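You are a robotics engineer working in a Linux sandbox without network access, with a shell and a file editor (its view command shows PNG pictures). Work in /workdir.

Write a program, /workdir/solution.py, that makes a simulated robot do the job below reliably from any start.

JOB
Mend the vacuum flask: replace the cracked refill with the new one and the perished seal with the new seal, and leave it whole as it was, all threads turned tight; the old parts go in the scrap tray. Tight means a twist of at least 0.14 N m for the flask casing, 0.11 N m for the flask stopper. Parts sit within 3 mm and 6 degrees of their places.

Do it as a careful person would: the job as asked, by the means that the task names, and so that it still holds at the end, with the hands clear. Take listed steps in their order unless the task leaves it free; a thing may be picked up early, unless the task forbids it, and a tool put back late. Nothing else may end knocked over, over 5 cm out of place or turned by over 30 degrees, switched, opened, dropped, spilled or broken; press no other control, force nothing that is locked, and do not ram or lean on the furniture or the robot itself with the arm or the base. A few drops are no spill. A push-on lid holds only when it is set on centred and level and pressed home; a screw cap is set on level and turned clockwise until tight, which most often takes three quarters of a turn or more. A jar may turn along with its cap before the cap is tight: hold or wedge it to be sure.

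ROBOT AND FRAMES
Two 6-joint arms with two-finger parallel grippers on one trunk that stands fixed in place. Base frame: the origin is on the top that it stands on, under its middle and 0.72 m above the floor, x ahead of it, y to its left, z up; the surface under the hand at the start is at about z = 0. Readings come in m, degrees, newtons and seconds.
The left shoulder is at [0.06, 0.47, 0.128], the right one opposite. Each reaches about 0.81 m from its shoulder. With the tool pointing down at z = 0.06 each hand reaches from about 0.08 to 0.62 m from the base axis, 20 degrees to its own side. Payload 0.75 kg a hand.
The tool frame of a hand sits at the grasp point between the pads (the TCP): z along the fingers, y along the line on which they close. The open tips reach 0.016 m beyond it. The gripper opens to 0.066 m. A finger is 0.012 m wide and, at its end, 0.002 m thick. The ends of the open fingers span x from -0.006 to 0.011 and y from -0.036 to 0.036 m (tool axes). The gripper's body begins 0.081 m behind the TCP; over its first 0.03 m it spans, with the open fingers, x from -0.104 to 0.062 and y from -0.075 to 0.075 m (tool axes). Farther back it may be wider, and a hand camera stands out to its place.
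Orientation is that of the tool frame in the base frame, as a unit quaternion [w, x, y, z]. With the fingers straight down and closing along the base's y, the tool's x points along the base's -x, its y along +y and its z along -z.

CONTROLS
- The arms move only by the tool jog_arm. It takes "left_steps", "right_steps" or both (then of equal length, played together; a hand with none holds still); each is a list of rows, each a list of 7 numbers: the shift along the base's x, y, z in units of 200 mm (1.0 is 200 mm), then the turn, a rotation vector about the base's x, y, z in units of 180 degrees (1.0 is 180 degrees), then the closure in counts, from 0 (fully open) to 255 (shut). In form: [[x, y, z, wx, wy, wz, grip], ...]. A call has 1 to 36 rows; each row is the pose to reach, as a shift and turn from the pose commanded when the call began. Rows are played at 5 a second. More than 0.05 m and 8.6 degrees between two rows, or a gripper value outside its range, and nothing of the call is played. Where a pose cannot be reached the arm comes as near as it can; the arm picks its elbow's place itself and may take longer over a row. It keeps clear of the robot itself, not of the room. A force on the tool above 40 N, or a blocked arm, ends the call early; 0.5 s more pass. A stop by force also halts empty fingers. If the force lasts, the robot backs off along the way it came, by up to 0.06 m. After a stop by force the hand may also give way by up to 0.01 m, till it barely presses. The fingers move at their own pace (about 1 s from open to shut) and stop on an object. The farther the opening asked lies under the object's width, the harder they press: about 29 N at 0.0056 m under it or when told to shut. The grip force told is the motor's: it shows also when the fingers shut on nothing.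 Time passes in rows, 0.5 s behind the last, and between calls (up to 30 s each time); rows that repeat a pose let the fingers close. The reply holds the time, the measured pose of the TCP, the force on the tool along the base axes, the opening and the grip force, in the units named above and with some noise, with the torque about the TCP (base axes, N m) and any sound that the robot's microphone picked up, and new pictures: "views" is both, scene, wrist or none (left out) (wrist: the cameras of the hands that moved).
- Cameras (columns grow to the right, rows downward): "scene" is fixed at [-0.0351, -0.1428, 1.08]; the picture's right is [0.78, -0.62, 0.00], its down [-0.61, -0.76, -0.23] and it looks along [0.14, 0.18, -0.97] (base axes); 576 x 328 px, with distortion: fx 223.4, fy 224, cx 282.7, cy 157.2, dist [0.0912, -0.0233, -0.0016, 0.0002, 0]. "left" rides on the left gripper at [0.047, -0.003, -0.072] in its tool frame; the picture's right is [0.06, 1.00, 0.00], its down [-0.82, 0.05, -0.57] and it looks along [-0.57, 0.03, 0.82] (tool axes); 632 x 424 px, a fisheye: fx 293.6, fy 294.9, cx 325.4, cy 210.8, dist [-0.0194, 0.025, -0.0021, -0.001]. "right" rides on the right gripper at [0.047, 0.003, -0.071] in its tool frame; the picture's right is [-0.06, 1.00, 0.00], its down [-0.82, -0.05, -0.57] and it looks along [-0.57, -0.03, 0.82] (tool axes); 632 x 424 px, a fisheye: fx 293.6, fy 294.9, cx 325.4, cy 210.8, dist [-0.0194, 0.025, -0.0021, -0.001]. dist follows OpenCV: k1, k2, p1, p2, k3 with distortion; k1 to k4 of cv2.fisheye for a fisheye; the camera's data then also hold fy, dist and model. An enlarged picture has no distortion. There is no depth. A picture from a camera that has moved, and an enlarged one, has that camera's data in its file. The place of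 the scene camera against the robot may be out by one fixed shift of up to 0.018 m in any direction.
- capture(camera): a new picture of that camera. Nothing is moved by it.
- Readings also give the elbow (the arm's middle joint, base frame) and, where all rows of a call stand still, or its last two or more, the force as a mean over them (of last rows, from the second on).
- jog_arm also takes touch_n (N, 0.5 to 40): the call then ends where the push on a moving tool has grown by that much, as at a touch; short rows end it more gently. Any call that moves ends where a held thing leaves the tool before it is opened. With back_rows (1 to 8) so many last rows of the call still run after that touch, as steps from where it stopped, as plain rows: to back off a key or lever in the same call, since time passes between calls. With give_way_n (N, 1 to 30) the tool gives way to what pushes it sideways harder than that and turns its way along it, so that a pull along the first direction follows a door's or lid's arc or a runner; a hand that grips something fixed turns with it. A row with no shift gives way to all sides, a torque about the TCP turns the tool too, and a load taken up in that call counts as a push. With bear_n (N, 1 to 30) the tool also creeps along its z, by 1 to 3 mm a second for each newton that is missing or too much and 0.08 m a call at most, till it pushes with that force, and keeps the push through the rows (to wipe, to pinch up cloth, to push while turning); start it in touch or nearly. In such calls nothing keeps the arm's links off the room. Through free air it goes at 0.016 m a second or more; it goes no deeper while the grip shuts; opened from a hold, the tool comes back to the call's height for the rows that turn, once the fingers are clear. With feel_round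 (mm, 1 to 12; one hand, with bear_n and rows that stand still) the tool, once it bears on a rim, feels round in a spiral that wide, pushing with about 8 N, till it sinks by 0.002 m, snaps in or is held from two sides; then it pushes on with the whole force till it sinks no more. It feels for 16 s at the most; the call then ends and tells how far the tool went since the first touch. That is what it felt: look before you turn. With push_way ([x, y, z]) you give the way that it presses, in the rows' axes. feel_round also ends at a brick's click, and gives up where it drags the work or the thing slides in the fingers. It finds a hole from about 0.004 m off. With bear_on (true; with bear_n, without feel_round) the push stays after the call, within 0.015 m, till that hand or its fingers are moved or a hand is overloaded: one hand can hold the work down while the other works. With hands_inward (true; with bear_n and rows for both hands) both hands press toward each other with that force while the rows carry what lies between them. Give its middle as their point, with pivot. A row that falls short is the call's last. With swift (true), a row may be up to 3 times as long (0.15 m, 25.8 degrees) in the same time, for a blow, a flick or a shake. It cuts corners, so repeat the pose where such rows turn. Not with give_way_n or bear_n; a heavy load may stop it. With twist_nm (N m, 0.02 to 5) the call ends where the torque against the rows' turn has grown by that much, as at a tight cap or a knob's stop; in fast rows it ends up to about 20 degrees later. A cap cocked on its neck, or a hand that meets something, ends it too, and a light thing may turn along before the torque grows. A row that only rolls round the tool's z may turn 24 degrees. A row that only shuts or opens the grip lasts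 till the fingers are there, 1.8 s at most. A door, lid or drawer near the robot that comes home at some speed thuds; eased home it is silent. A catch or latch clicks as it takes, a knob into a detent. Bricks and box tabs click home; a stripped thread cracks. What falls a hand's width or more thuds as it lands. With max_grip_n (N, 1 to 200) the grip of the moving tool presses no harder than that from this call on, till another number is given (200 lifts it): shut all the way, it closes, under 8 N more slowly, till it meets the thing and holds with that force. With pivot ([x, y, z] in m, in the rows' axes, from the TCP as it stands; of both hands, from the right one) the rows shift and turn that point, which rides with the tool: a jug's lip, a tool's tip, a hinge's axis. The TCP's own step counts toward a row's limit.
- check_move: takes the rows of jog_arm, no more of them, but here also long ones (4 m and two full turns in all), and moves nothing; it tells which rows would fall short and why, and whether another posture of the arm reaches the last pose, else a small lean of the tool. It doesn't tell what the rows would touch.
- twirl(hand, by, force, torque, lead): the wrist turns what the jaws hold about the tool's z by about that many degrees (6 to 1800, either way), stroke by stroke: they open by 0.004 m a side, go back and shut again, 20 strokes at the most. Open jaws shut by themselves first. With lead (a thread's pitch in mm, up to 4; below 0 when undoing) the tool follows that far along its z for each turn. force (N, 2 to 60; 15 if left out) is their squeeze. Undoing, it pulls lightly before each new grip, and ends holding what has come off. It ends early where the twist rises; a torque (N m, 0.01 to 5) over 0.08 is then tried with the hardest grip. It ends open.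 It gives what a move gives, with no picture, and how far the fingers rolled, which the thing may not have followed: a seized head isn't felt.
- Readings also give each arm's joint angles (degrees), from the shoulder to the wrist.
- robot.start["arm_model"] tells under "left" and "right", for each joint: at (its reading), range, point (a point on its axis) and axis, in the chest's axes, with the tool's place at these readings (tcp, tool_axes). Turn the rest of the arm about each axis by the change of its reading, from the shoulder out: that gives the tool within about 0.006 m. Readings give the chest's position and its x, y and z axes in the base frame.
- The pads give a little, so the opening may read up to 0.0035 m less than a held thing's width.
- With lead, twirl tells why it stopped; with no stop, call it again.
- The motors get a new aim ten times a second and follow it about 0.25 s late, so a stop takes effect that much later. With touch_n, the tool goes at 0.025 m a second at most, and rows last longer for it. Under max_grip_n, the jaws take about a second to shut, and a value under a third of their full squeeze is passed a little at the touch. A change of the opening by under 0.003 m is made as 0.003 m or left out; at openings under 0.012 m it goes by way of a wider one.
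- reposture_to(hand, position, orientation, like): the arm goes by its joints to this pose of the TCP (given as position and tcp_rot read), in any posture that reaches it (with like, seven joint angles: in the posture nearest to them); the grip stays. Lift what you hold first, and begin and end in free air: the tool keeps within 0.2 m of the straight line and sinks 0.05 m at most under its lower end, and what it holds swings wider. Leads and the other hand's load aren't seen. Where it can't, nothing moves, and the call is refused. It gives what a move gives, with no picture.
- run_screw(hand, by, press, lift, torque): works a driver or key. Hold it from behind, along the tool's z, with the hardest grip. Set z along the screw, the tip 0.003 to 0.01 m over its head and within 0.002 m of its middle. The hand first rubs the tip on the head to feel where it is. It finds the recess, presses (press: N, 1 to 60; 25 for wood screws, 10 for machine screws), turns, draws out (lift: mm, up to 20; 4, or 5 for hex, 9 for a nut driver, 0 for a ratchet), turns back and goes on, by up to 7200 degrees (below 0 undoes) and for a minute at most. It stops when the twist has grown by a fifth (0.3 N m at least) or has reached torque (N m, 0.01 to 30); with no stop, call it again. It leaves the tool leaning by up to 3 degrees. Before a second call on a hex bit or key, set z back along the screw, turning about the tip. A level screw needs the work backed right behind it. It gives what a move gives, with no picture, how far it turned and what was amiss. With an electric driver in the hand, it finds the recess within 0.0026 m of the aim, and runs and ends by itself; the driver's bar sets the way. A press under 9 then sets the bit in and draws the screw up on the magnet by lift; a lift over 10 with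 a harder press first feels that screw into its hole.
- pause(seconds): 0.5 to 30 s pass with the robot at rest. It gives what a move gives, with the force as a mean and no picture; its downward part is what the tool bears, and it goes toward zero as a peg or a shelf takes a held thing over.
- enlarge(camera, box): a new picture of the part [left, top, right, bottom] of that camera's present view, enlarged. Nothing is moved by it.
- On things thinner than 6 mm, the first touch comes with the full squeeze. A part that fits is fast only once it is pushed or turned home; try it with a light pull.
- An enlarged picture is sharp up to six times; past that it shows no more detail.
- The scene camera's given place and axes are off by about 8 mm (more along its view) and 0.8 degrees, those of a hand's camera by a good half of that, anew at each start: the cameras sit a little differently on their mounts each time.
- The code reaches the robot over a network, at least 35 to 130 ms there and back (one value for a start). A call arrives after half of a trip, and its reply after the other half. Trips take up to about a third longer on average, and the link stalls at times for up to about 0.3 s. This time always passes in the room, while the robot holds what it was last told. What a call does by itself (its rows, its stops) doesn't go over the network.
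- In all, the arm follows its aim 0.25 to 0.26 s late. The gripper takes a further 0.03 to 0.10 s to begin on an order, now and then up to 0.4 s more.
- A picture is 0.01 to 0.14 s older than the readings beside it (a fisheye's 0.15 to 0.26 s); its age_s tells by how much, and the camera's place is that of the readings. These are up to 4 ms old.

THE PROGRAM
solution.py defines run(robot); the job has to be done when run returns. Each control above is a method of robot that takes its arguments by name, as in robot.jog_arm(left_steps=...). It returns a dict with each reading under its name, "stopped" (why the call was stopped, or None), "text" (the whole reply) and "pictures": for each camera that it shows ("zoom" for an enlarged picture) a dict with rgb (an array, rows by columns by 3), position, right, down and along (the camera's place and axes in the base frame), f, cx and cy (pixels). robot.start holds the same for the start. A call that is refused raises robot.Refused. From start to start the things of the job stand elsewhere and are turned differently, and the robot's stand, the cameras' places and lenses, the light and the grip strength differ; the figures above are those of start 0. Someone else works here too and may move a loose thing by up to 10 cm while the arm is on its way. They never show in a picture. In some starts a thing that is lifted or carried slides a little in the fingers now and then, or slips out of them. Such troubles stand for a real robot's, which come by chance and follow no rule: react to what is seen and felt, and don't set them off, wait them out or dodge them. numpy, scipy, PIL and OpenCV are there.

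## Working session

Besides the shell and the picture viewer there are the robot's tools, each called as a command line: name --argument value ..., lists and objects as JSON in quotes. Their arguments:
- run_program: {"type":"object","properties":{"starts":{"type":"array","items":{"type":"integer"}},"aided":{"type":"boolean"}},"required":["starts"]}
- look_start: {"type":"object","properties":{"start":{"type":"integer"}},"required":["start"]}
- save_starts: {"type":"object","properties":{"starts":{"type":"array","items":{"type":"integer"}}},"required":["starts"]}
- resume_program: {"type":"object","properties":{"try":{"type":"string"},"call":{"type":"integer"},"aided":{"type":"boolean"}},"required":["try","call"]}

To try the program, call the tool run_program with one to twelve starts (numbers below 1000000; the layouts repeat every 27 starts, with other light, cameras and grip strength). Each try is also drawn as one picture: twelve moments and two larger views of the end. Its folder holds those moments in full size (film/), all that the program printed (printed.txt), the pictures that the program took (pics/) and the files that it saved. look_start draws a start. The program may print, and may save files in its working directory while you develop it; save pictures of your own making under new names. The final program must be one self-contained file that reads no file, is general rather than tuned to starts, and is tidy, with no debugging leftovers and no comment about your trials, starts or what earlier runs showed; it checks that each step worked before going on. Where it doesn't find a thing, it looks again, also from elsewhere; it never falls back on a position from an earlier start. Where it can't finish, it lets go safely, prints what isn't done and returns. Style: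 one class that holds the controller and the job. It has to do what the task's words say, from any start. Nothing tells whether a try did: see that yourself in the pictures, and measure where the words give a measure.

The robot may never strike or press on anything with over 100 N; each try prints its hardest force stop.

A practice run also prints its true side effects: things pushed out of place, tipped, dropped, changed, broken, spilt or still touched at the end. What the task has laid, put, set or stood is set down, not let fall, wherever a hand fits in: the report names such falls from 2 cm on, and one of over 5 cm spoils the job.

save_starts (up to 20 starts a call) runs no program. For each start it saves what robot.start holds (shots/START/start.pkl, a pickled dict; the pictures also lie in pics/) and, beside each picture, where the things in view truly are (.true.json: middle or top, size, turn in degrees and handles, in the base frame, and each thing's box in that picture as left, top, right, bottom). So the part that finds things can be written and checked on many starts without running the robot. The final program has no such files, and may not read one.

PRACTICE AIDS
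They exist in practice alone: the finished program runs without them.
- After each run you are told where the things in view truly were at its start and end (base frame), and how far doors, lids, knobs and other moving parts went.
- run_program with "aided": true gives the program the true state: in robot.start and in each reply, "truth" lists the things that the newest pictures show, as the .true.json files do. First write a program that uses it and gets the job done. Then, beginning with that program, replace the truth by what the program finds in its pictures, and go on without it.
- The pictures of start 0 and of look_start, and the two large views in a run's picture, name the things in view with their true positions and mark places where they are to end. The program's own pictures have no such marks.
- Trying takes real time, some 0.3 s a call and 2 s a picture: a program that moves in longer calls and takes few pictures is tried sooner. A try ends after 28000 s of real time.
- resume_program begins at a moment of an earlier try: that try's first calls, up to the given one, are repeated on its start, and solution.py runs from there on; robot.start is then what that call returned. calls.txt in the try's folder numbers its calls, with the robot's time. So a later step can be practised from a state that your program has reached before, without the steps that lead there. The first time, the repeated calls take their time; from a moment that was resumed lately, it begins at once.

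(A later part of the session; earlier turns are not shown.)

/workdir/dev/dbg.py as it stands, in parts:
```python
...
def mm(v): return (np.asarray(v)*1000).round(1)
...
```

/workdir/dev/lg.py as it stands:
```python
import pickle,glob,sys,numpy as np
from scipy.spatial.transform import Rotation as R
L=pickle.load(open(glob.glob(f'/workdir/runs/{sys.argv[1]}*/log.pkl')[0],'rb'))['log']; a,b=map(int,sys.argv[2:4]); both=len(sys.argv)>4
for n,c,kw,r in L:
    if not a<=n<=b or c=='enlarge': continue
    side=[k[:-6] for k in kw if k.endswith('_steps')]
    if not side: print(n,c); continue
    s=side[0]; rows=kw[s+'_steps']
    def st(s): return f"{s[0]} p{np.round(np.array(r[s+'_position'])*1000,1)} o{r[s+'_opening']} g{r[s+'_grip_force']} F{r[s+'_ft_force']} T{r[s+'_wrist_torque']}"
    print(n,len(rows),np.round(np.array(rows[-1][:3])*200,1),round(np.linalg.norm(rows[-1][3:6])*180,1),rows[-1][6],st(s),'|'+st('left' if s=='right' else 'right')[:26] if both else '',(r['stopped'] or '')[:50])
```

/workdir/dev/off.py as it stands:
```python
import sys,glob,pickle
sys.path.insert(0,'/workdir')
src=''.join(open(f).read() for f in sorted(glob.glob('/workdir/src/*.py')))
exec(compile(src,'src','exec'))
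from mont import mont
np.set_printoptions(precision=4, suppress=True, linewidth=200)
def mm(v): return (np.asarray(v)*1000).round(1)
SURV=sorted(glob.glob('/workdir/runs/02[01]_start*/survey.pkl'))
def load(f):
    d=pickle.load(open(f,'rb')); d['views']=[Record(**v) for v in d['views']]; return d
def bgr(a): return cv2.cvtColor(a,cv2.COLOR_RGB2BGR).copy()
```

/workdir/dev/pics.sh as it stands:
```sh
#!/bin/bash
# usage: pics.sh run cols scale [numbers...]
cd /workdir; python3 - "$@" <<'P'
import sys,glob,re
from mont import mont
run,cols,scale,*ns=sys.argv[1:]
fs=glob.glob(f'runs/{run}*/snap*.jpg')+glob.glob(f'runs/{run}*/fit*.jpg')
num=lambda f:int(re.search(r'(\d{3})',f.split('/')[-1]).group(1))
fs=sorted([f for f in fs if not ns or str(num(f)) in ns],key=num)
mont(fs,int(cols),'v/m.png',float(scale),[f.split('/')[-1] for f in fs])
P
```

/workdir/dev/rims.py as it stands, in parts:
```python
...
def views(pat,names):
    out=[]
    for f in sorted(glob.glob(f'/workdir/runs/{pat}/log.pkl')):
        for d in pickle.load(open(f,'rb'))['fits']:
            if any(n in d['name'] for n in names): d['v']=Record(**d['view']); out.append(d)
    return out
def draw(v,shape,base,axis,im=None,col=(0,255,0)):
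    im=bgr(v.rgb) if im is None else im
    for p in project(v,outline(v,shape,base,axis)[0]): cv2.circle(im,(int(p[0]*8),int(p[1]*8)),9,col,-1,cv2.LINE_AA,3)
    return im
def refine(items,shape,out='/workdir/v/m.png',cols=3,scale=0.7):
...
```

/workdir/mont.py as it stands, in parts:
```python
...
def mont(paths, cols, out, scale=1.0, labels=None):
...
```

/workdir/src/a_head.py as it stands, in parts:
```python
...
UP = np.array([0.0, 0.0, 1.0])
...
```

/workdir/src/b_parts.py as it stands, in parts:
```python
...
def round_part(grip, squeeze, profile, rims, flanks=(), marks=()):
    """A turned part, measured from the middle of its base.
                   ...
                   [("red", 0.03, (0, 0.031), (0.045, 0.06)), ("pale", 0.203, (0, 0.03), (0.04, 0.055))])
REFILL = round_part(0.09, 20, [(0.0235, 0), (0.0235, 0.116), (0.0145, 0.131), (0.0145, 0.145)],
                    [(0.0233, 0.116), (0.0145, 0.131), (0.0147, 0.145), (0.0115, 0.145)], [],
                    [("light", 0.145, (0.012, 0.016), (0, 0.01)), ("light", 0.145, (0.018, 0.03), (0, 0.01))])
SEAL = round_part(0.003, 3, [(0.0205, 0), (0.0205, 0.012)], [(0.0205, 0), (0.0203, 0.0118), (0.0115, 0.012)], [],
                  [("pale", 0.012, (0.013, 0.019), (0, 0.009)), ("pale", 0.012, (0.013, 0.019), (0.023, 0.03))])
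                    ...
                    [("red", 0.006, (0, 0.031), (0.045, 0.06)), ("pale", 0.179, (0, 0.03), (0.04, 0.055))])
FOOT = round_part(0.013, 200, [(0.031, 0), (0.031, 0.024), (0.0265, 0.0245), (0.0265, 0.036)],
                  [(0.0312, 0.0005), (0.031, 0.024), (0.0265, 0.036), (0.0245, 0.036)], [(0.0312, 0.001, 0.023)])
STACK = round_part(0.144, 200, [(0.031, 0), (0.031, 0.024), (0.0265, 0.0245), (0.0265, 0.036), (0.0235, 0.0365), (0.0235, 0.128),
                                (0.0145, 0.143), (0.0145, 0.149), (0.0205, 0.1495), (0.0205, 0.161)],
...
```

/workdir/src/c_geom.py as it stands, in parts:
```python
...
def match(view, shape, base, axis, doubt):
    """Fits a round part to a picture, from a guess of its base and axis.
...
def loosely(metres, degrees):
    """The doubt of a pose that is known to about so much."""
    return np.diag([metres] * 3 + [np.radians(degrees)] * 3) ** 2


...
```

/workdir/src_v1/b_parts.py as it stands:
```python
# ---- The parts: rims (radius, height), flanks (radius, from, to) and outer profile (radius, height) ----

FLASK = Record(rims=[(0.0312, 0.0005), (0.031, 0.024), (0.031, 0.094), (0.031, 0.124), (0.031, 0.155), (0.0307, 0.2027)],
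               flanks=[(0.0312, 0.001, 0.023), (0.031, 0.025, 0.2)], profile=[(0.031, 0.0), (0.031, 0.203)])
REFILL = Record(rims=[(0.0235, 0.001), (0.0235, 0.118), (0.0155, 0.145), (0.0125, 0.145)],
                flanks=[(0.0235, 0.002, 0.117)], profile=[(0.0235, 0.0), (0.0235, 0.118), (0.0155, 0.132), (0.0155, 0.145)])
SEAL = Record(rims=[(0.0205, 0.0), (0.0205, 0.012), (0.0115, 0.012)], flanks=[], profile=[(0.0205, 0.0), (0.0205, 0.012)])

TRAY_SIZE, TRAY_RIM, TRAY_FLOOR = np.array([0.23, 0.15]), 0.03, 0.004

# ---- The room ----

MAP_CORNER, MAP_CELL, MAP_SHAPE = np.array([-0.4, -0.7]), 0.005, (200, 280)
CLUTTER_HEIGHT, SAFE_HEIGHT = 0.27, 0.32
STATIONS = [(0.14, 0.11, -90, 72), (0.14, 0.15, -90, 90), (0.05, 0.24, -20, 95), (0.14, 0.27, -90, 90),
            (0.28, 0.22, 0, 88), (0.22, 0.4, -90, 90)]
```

```bash
cd /workdir; cut -c1-200 runs/031*/out.txt; dev/pics.sh 031 5 0.45
```

```text
   !! [207] jog_arm ['stopped in row 2 (right hand): the held thing left the tool; the commanded pose is now the measured one']
[208]  r p=[ 236.8 -110.8  154.7] z=[-0.4 -1. ] F=[0.4, 0.4, -0.6] T=[0.01, 0.01, 0.02] o=0.0357 gf=0.3
   [214] load r sees r 0.81 base [ 235.3 -107.8  187.9] off [-1.5  0.5  4.5] tilt [8.7 2.8] was [-0.1 -0.4]
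== saved pull_old_seal at call 214 t=309.4
[214]  r p=[ 236.5 -108.5  181.6] z=[-0.1  0.2] F=[0.0, -0.1, -3.2] T=[0.1, -0.05, -0.04] o=0.0357 gf=0.2
   T flask foot [0.235, -0.115, 0.018] yaw -147.0 tilt 0 [0.0, 0.036]
   T cracked refill [0.235, -0.114, 0.085] yaw -151.0 tilt 0 [0.012, 0.157]
   T perished seal [0.235, -0.112, 0.194] yaw -149.0 tilt 10 [0.184, 0.204]
== saved step_back at call 215 t=313.2
   !! [227] jog_arm ["stopped in row 5 (left hand): the force on the tool changed by as much as was asked; the commanded pose now lies on the row's line, as far along as the tool got"]
== saved scrap_refill at call 231 t=340.3
[ 0.205 -0.035  0.   ] 6.778753720431241e-05
   !! [234] jog_arm ["stopped in row 3 (right hand): the force on the tool changed by as much as was asked; the commanded pose now lies on the row's line, as far along as the tool got"]
== saved hand_over_old_seal at call 238 t=356.2
   T flask foot [0.234, -0.112, 0.018] yaw -147.0 tilt 0 [0.0, 0.036]
   T cracked refill [0.143, 0.234, 0.027] yaw 62.0 tilt 90 [-0.001, 0.055]
   T perished seal [0.201, -0.041, 0.006] yaw -155.0 tilt 0 [0.0, 0.012]
   [242] fit l old seal 0.93 off [-4.2 -1.8 -2.3] tilt [ 0.6 -0.5]
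   [250] fit l old seal 0.94 off [-0.1 -0.1 -0.3] tilt [ 0.2 -0.2]
[257] grip l p=[203.6 -38.2   1.6] z=[-0.   0.1] F=[-0.8, 1.1, 3.0] T=[0.01, -0.06, -0.01] o=0.0376 gf=1.1
   !! [259] jog_arm ['heard: thud']
   [259] travel ended off [ 1.  2. -6. -2.  7.  2.] at [ 80.  -7. 117.   2.  72. 143.]
   !! [265] jog_arm ["stopped in row 5 (left hand): the force on the tool changed by as much as was asked; the commanded pose now lies on the row's line, as far along as the tool got"]
== saved scrap_seal at call 270 t=400.1
   T flask foot [0.234, -0.112, 0.018] yaw -147.0 tilt 0 [0.0, 0.036]
   T cracked refill [0.147, 0.232, 0.028] yaw 62.0 tilt 90 [0.0, 0.055]
   T perished seal [0.16, 0.034, 0.006] yaw -174.0 tilt 180 [0.0, 0.012]
   [277] fit l foot 0.91 off [-2.2  1.2  3.4] tilt [-0.1  0.1]
   [282] fit l foot 0.75 off [ 0.2  0.6 -0.3] tilt [ 0.2 -0.3]
[286] grip l p=[ 237.1 -113.1   12.9] z=[ 14.4 -47.3] F=[-0.1, 4.4, 2.5] T=[-0.15, -0.11, 0.0] o=0.0608 gf=33.0
   [288] fit l foot 0.76 off [0.3 0.1 0.1] tilt [0.5 0.8]
== saved regrip_foot at call 288 t=420.9
   [291] fit r new refill 0.54 off [0.1 1.4 2.8] tilt [-0.5 -1.7]
   [291] fit r new refill 0.53 off [0.  0.9 4.5] tilt [-0.8  0.3]
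Traceback (most recent call last):
  File "solution.py", line 1338, in run
    try: main(s)
         ~~~~^^^
  File "solution.py", line 1348, in main
    s.steps('regrip_foot','bring_refill'); s.keep(H,s.foot.place+np.outer([0.02,0.09],UP),0.035,'Hrefill'); s.keep(W,s.foot.place+np.outer([0.16,0.19],UP),0.03,'Wrefill'); s.tr('new refill','foot'); s
    ~~~~~~~^^^^^^^^^^^^^^^^^^^^^^^^^^^^^^
  File "solution.py", line 1333, in steps
    for n in names: getattr(s,n)(); s.save(n)
                    ~~~~~~~~~~~~^^
  File "solution.py", line 1252, in bring_refill
    self.pick(hand, self.refill)
    ~~~~~~~~~^^^^^^^^^^^^^^^^^^^
  File "solution.py", line 1038, in pick
    raise RuntimeError("not there")
RuntimeError: not there
```

```bash
cd /workdir && python3 dev/lg.py 031 255 270; dev/pics.sh 031 3 0.6 214 250 277 282 288 291
```

```text
255 2 [  0.1   0.3 -12.4] 0.2 0 l p[197.  -49.7  38.2] o0.0657 g0.1 F[0.7, -1.0, 1.2] T[0.07, 0.09, 0.03]  
256 3 [ -1.    2.9 -17.5] 0.7 0 l p[196.2 -46.9  20.7] o0.0657 g0.0 F[0.9, -1.8, 1.7] T[0.09, 0.04, -0.03]  
257 2 [0. 0. 0.] 0.0 110 l p[195.8 -46.4  19.3] o0.0376 g1.1 F[-0.8, 1.1, 3.0] T[0.01, -0.06, -0.01]  
258 3 [ 0.  0. 22.] 0.0 110 l p[194.4 -41.9  25.1] o0.0376 g1.4 F[-0.2, 1.7, -2.4] T[-0.14, 0.03, 0.0]  
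259 26 [-92.8 223.   87.4] 137.4 110 l p[103.2 175.5 128.3] o0.0374 g0.1 F[0.2, -4.9, 0.9] T[0.13, -0.04, -0.03]  
260 3 [  0.7   1.6 -18.8] 3.8 110 l p[101.6 176.6 109.5] o0.0374 g0.2 F[-0.3, -4.3, -0.3] T[0.11, -0.01, -0.04]  
261 3 [  2.2   1.4 -19.3] 0.3 110 l p[104.4 178.1  95.4] o0.0374 g0.1 F[-0.9, -0.7, 2.1] T[0.15, -0.01, -0.01]  
262 4 [ -0.6   0.8 -24.6] 1.3 110 l p[105.2 177.9  71.2] o0.0374 g0.0 F[1.1, -0.3, 2.8] T[0.11, 0.07, -0.01]  
263 3 [ -1.4   1.9 -19.8] 0.3 110 l p[104.8 180.2  50.9] o0.0374 g0.0 F[-0.1, -0.2, 1.3] T[0.11, 0.0, -0.05]  
264 3 [ -0.9   0.6 -18.8] 0.5 110 l p[102.9 181.5  32. ] o0.0374 g0.0 F[0.7, -0.6, 1.6] T[0.1, 0.0, -0.08]  
265 5 [  1.5  -0.7 -14. ] 0.2 110 l p[103.3 180.4  21.9] o0.0374 g0.3 F[0.4, -1.8, 0.9] T[-0.14, -0.05, -0.01]  stopped in row 5 (left hand): the force on the too
266 2 [0. 0. 0.] 0.0 50 l p[101.3 182.   22. ] o0.0534 g0.1 F[-0.6, 0.5, 2.3] T[-0.19, -0.03, 0.01]  
267 3 [-0.8  0.1 23.5] 0.3 50 l p[ 99.9 186.4  38.6] o0.0534 g0.0 F[-0.6, 0.2, -3.6] T[-0.11, -0.08, 0.0]  
268 4 [-0.1 -4.2 30.3] 1.4 50 l p[101.2 182.   68.8] o0.0534 g0.1 F[0.6, -0.5, -4.5] T[-0.05, -0.04, 0.02]  
269 3 [-2.1  0.3 23.6] 0.8 50 l p[100.3 181.8  92.1] o0.0534 g0.0 F[0.6, -0.6, -3.2] T[-0.06, -0.05, -0.02]  
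270 2 [0. 0. 0.] 0.0 0 l p[100.3 181.1  94. ] o0.0659 g0.0 F[0.2, 0.7, -1.5] T[-0.09, -0.07, 0.0]  
```

View /workdir/v/m.png

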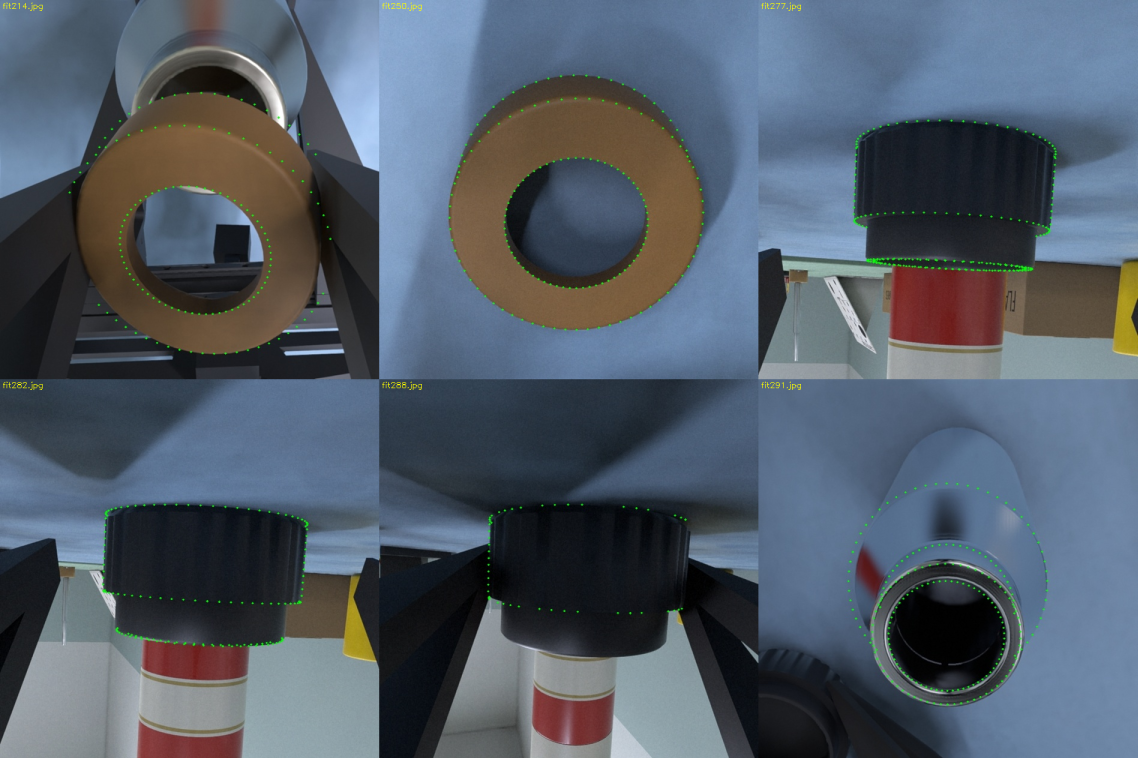

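```bash
cd /workdir/dev && python3 - <<'E'
from rims import *
V=views('031*',['new refill'])[:1]
d=V[0]; v=d['v']
sh=round_part(0.09,20,REFILL.profile,[(0.0235,0.0005),(0.0235,0.1155),(0.0145,0.1445),(0.0115,0.1445)],[(0.0235,0.003,0.113)])
refine([(d,d['place'])],sh,'../v/a.png',1,1.0)
f=match(v,sh,d['place'],UP,loosely(0.003,2))
a=bgr(v.rgb)[280:580,160:470]; b=draw(v,sh,f.base,f.axis)[280:580,160:470]
mont([cv2.resize(x,None,fx=2,fy=2,interpolation=cv2.INTER_CUBIC) for x in(a,b)]+[cv2.imread('../v/a.png')],3,'../v/m.png',0.8)
E
```

```text
new refill 291 share 0.65 base [ 132.  -174.6    1.9] top [ 131.3 -176.   146.9] tilt [-0.3 -0.6] sd [0.3 0.4 1. ]
[23.5  0.5] n 26 edge 1.00 good 0.92 dr,dz [0.13 2.81] then 1.00
[ 23.5 115.5] n 50 edge 0.50 good 0.12 dr,dz [-0.29  0.12] then 0.26
[ 14.5 144.5] n 64 edge 0.83 good 0.42 dr,dz [-0.03  0.14] then 0.42
[ 11.5 144.5] n 64 edge 0.98 good 0.50 dr,dz [ 0.07 -0.03] then 0.48
[ 23.5   3.  113. ] n 110 edge 0.72 good 0.69 dr,dz [0.02 0.  ] then 0.69
```

View /workdir/v/m.png

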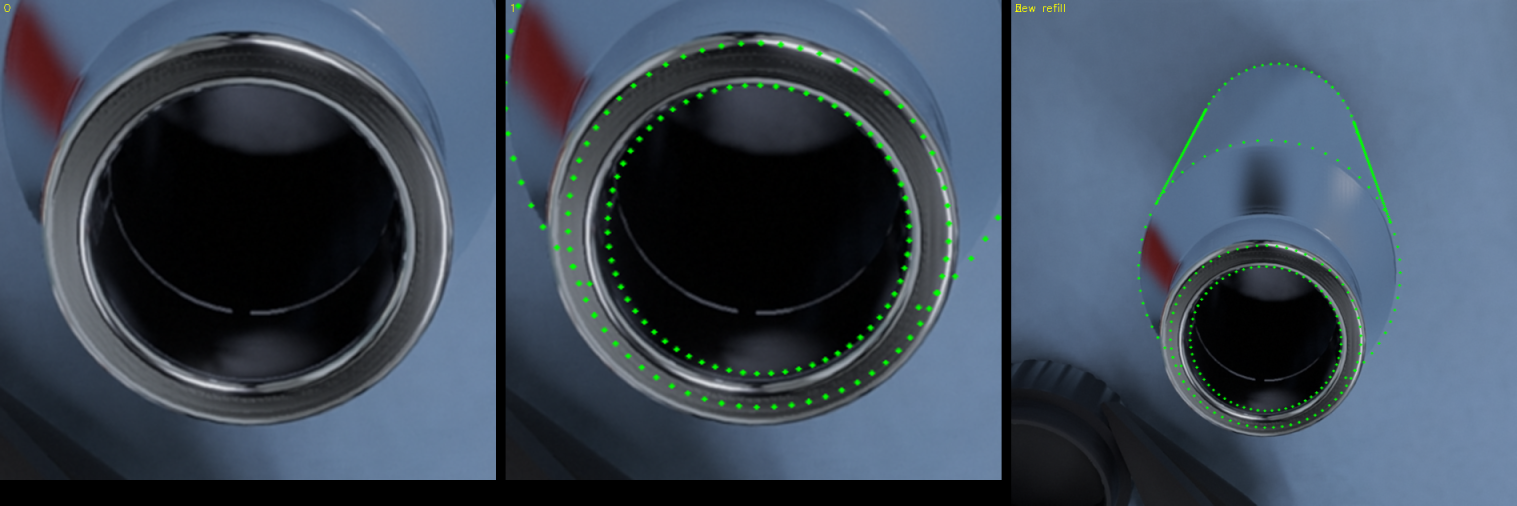

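```bash
cd /workdir/dev && python3 - <<'E'
from rims import *
V=views('031*',['new refill'])[:1]
d=V[0]; v=d['v']; print(mm(d['place']))
prof=[(0.0235, 0), (0.0235, 0.116), (0.0145, 0.131), (0.0145, 0.1405),(0.0155,0.141), (0.0155, 0.145)]
for ro,ri,z in((0.0155,0.012,0.144),(0.0157,0.0122,0.144),(0.0157,0.012,0.1445)):
    sh=round_part(0.09,20,prof,[(0.0235,0.003),(0.0235,0.1155),(ro,z),(ri,z)],[(0.0235,0.003,0.113)])
    refine([(d,d['place'])],sh,'../v/a.png',1,1.0)
V=views('031*',['foot'])
sh=round_part(0.013,200,[(0.0285,0),(0.031, 0.002), (0.031, 0.024), (0.0265, 0.0245), (0.0265, 0.036)],[(0.029, 0.0002),(0.0305,0.024),(0.0265, 0.0355), (0.0245, 0.036)], [(0.0312, 0.003, 0.022),(0.0265,0.025,0.035)])
refine([(d,d['place']) for d in V],sh,'../v/m.png',3,0.8)
E
```

```text
[ 131.5 -177.7    0. ]
new refill 291 share 0.74 base [ 131.8 -174.7    0.5] top [ 132.3 -175.2  145.5] tilt [ 0.2 -0.2] sd [0.3 0.4 1. ]
[23.5  3. ] n 26 edge 1.00 good 0.96 dr,dz [0.04 2.18] then 1.00
[ 23.5 115.5] n 46 edge 0.74 good 0.33 dr,dz [-0.06 -0.3 ] then 0.33
[ 15.5 144. ] n 64 edge 1.00 good 0.66 dr,dz [-0.02  0.01] then 0.73
[ 12. 144.] n 64 edge 1.00 good 0.45 dr,dz [ 0.12 -0.29] then 0.48
[ 23.5   3.  113. ] n 110 edge 0.75 good 0.71 dr,dz [0.04 0.  ] then 0.72
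new refill 291 share 0.74 base [ 131.8 -174.9   -0.4] top [ 132.2 -175.   144.6] tilt [ 0.2 -0.1] sd [0.3 0.4 1. ]
[23.5  3. ] n 26 edge 1.00 good 0.35 dr,dz [-0.06  3.98] then 1.00
[ 23.5 115.5] n 46 edge 0.74 good 0.30 dr,dz [-0.19 -0.  ] then 0.43
[ 15.7 144. ] n 64 edge 1.00 good 0.72 dr,dz [0.   0.09] then 0.69
[ 12.2 144. ] n 64 edge 1.00 good 0.64 dr,dz [-0.05  0.05] then 0.72
[ 23.5   3.  113. ] n 110 edge 0.75 good 0.74 dr,dz [0.02 0.  ] then 0.73
new refill 291 share 0.74 base [ 131.9 -174.7    1.7] top [ 131.9 -175.5  146.7] tilt [ 0.  -0.3] sd [0.3 0.4 1. ]
[23.5  3. ] n 26 edge 1.00 good 0.96 dr,dz [0.03 0.97] then 1.00
[ 23.5 115.5] n 46 edge 0.74 good 0.15 dr,dz [-0.37 -0.5 ] then 0.54
[ 15.7 144.5] n 64 edge 1.00 good 0.67 dr,dz [-0.04  0.03] then 0.72
[ 12.  144.5] n 64 edge 1.00 good 0.66 dr,dz [ 0.14 -0.42] then 0.91
[ 23.5   3.  113. ] n 110 edge 0.75 good 0.70 dr,dz [0.01 0.  ] then 0.69
foot 277 share 0.81 base [ 234.6 -108.     3.6] top [ 234.5 -107.6   39.6] tilt [-0.2  0.5] sd [0.4 1.  0.2]
foot 282 share 0.78 base [ 235.  -106.    -0.2] top [ 235.1 -106.4   35.8] tilt [ 0.2 -0.7] sd [0.4 0.9 0.3]
foot 288 share 0.68 base [ 235.6 -106.7   -0.6] top [ 235.8 -107.    35.4] tilt [ 0.4 -0.4] sd [0.4 0.7 0.6]
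[29.   0.2] n 56 edge 1.00 good 0.73 dr,dz [0.08 0.01] then 0.71
[30.5 24. ] n 90 edge 0.80 good 0.60 dr,dz [ 0.17 -0.04] then 0.63
[26.5 35.5] n 96 edge 1.00 good 0.60 dr,dz [-0.4   0.17] then 0.80
[24.5 36. ] n 86 edge 1.00 good 0.88 dr,dz [-0.03 -0.06] then 0.94
[31.2  3.  22. ] n 54 edge 0.94 good 0.63 dr,dz [-0.06  0.  ] then 0.67
[26.5 25.  35. ] n 20 edge 1.00 good 0.30 dr,dz [0.41 0.  ] then 0.70
```

View /workdir/v/m.png

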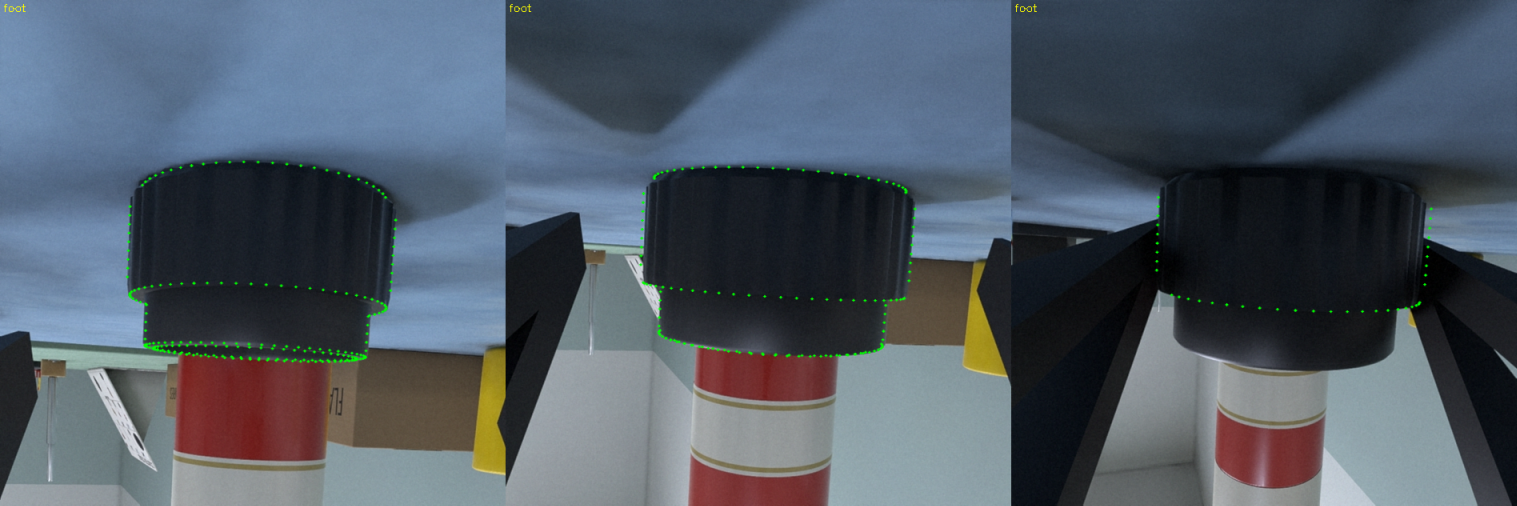

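```bash
cd /workdir && python3 - <<'E'
p='/workdir/src/b_parts.py'; t=open(p).read()
a=t.index("REFILL = round"); b=t.index("SEAL = round")
t=t[:a]+'''REFILL = round_part(0.09, 20, [(0.0235, 0), (0.0235, 0.116), (0.0145, 0.131), (0.0145, 0.1405), (0.0155, 0.141), (0.0155, 0.145)],
                    [(0.0235, 0.005), (0.0233, 0.1155), (0.0156, 0.1443), (0.0122, 0.144)], [(0.0235, 0.005, 0.113)],
                    [("light", 0.145, (0.012, 0.016), (0, 0.01)), ("light", 0.145, (0.018, 0.03), (0, 0.01))])
'''+t[b:]
a=t.index("FOOT = round"); b=t.index("STACK = round")
t=t[:a]+'''FOOT = round_part(0.013, 200, [(0.029, 0), (0.031, 0.002), (0.031, 0.024), (0.0269, 0.0245), (0.0269, 0.036)],
                  [(0.029, 0.0002), (0.0306, 0.024), (0.0261, 0.0357), (0.0245, 0.036)],
                  [(0.0311, 0.003, 0.022), (0.0269, 0.025, 0.034)])
'''+t[b:]
open(p,'w').write(t)
E
cat dev/det.py
```

```text
from off import *
import time
class Fake(FlaskMender):
    def __init__(s,d,verbose=False):
        pic=dict(rgb=None,f=1,cx=0,cy=0); super().__init__(Record(start=dict(pictures=dict(left=pic,right=pic))))
        for h in s.hands: h.tips_seen=d['hands'][h.side][1]
        s.overviews=d['views']; s.verbose=verbose; s.notes=[]
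        for v in s.overviews: v.hand=s.hands[v.hand=='right']; s.place_view(v.hand,v,v.joints,v.opening)
    def debug_fit(s,view,thing,found): s.notes.append(f"{[v is view for v in s.overviews].index(True)}:{found.share:.2f}")
    def debug_surprise(s,x): s.notes[-1]+=f"/{x:.0f}"
    def debug_peak(s,thing,place,h): s.notes.append(f"\n    {thing.name} {mm(place[:2])} {h:.2f}")
def drawmap(s,d):
    im=np.zeros(MAP_SHAPE+(3,),np.uint8); im[s.off_table>0]=(90,60,30); im[s.bare]=(230,170,100); im[s.clutter==0]=(0,0,200)
    im[np.abs(gap_to_tray(s.tray,map_points()))<0.002]=(255,255,255)
    for t in s.things:
        if t.standing: cv2.circle(im,tuple(int(a) for a in ((t.place[:2]-MAP_CORNER)/MAP_CELL)[::-1]),int(t.shape.radius/MAP_CELL),(255,255,255),1)
    for nme,t in d['truth'].items():
        c=np.array(t['centre']); R=about(2,np.radians(t['yaw']))[:2,:2]; sz=np.array(t['size'][:2])/2
        P=(c[:2]+np.array([[1,1],[1,-1],[-1,-1],[-1,1]])*sz@R.T-MAP_CORNER)/MAP_CELL
        cv2.polylines(im,[P[:,::-1].astype(np.int32)],True,(0,200,0),1)
    return im[::-1,::-1].copy()
def one(f):
    d=load(f)
    if '319' in f:
        import json; j=json.load(open(f[:-10]+'pics/001_zoom.json')); j['rgb']=bgr(cv2.imread(f[:-10]+'pics/001_zoom.png')); v=make_view(j); v.eye,v.axes=CAMERA_AT['left'],CAMERA_AXES['left']
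        tips,sh=find_fingertips(v,0.066); print(mm((tips-v.eye)@v.axes),sh); d['hands']['left']=(0,(tips-v.eye)@v.axes)
    s=Fake(d); t=time.time(); s.take_stock(); T=d['truth']
    e=lambda th,n: mm(th.place[:2]-T[n]['centre'][:2]) if th.standing else 'NONE'
    txt=f"{f.split('/')[-2]} {time.time()-t:.0f}s flask {e(s.flask,'flask casing')} seal {e(s.seal,'new seal')} refill {e(s.refill,'new refill')} tray {mm(s.tray.place[:2]-T['scrap tray']['centre'][:2])} {(s.tray.bearing-T['scrap tray']['yaw'])%180-90} {s.tray.merit:.2f}"
    return txt,' '.join(s.notes),drawmap(s,d)
if __name__=='__main__':
    from multiprocessing import Pool
    cv2.setNumThreads(1)
    F=[f for f in SURV if len(sys.argv)<3 or any(f'start{a}/' in f for a in sys.argv[2:])]
    R=Pool(2).map(one,F)
    for a,b,_ in R: print(a,b if sys.argv[1]=='v' else '')
    mont([r[2] for r in R],4,'../v/a.png',0.7,labels=[f.split('/')[-2] for f in F])
```

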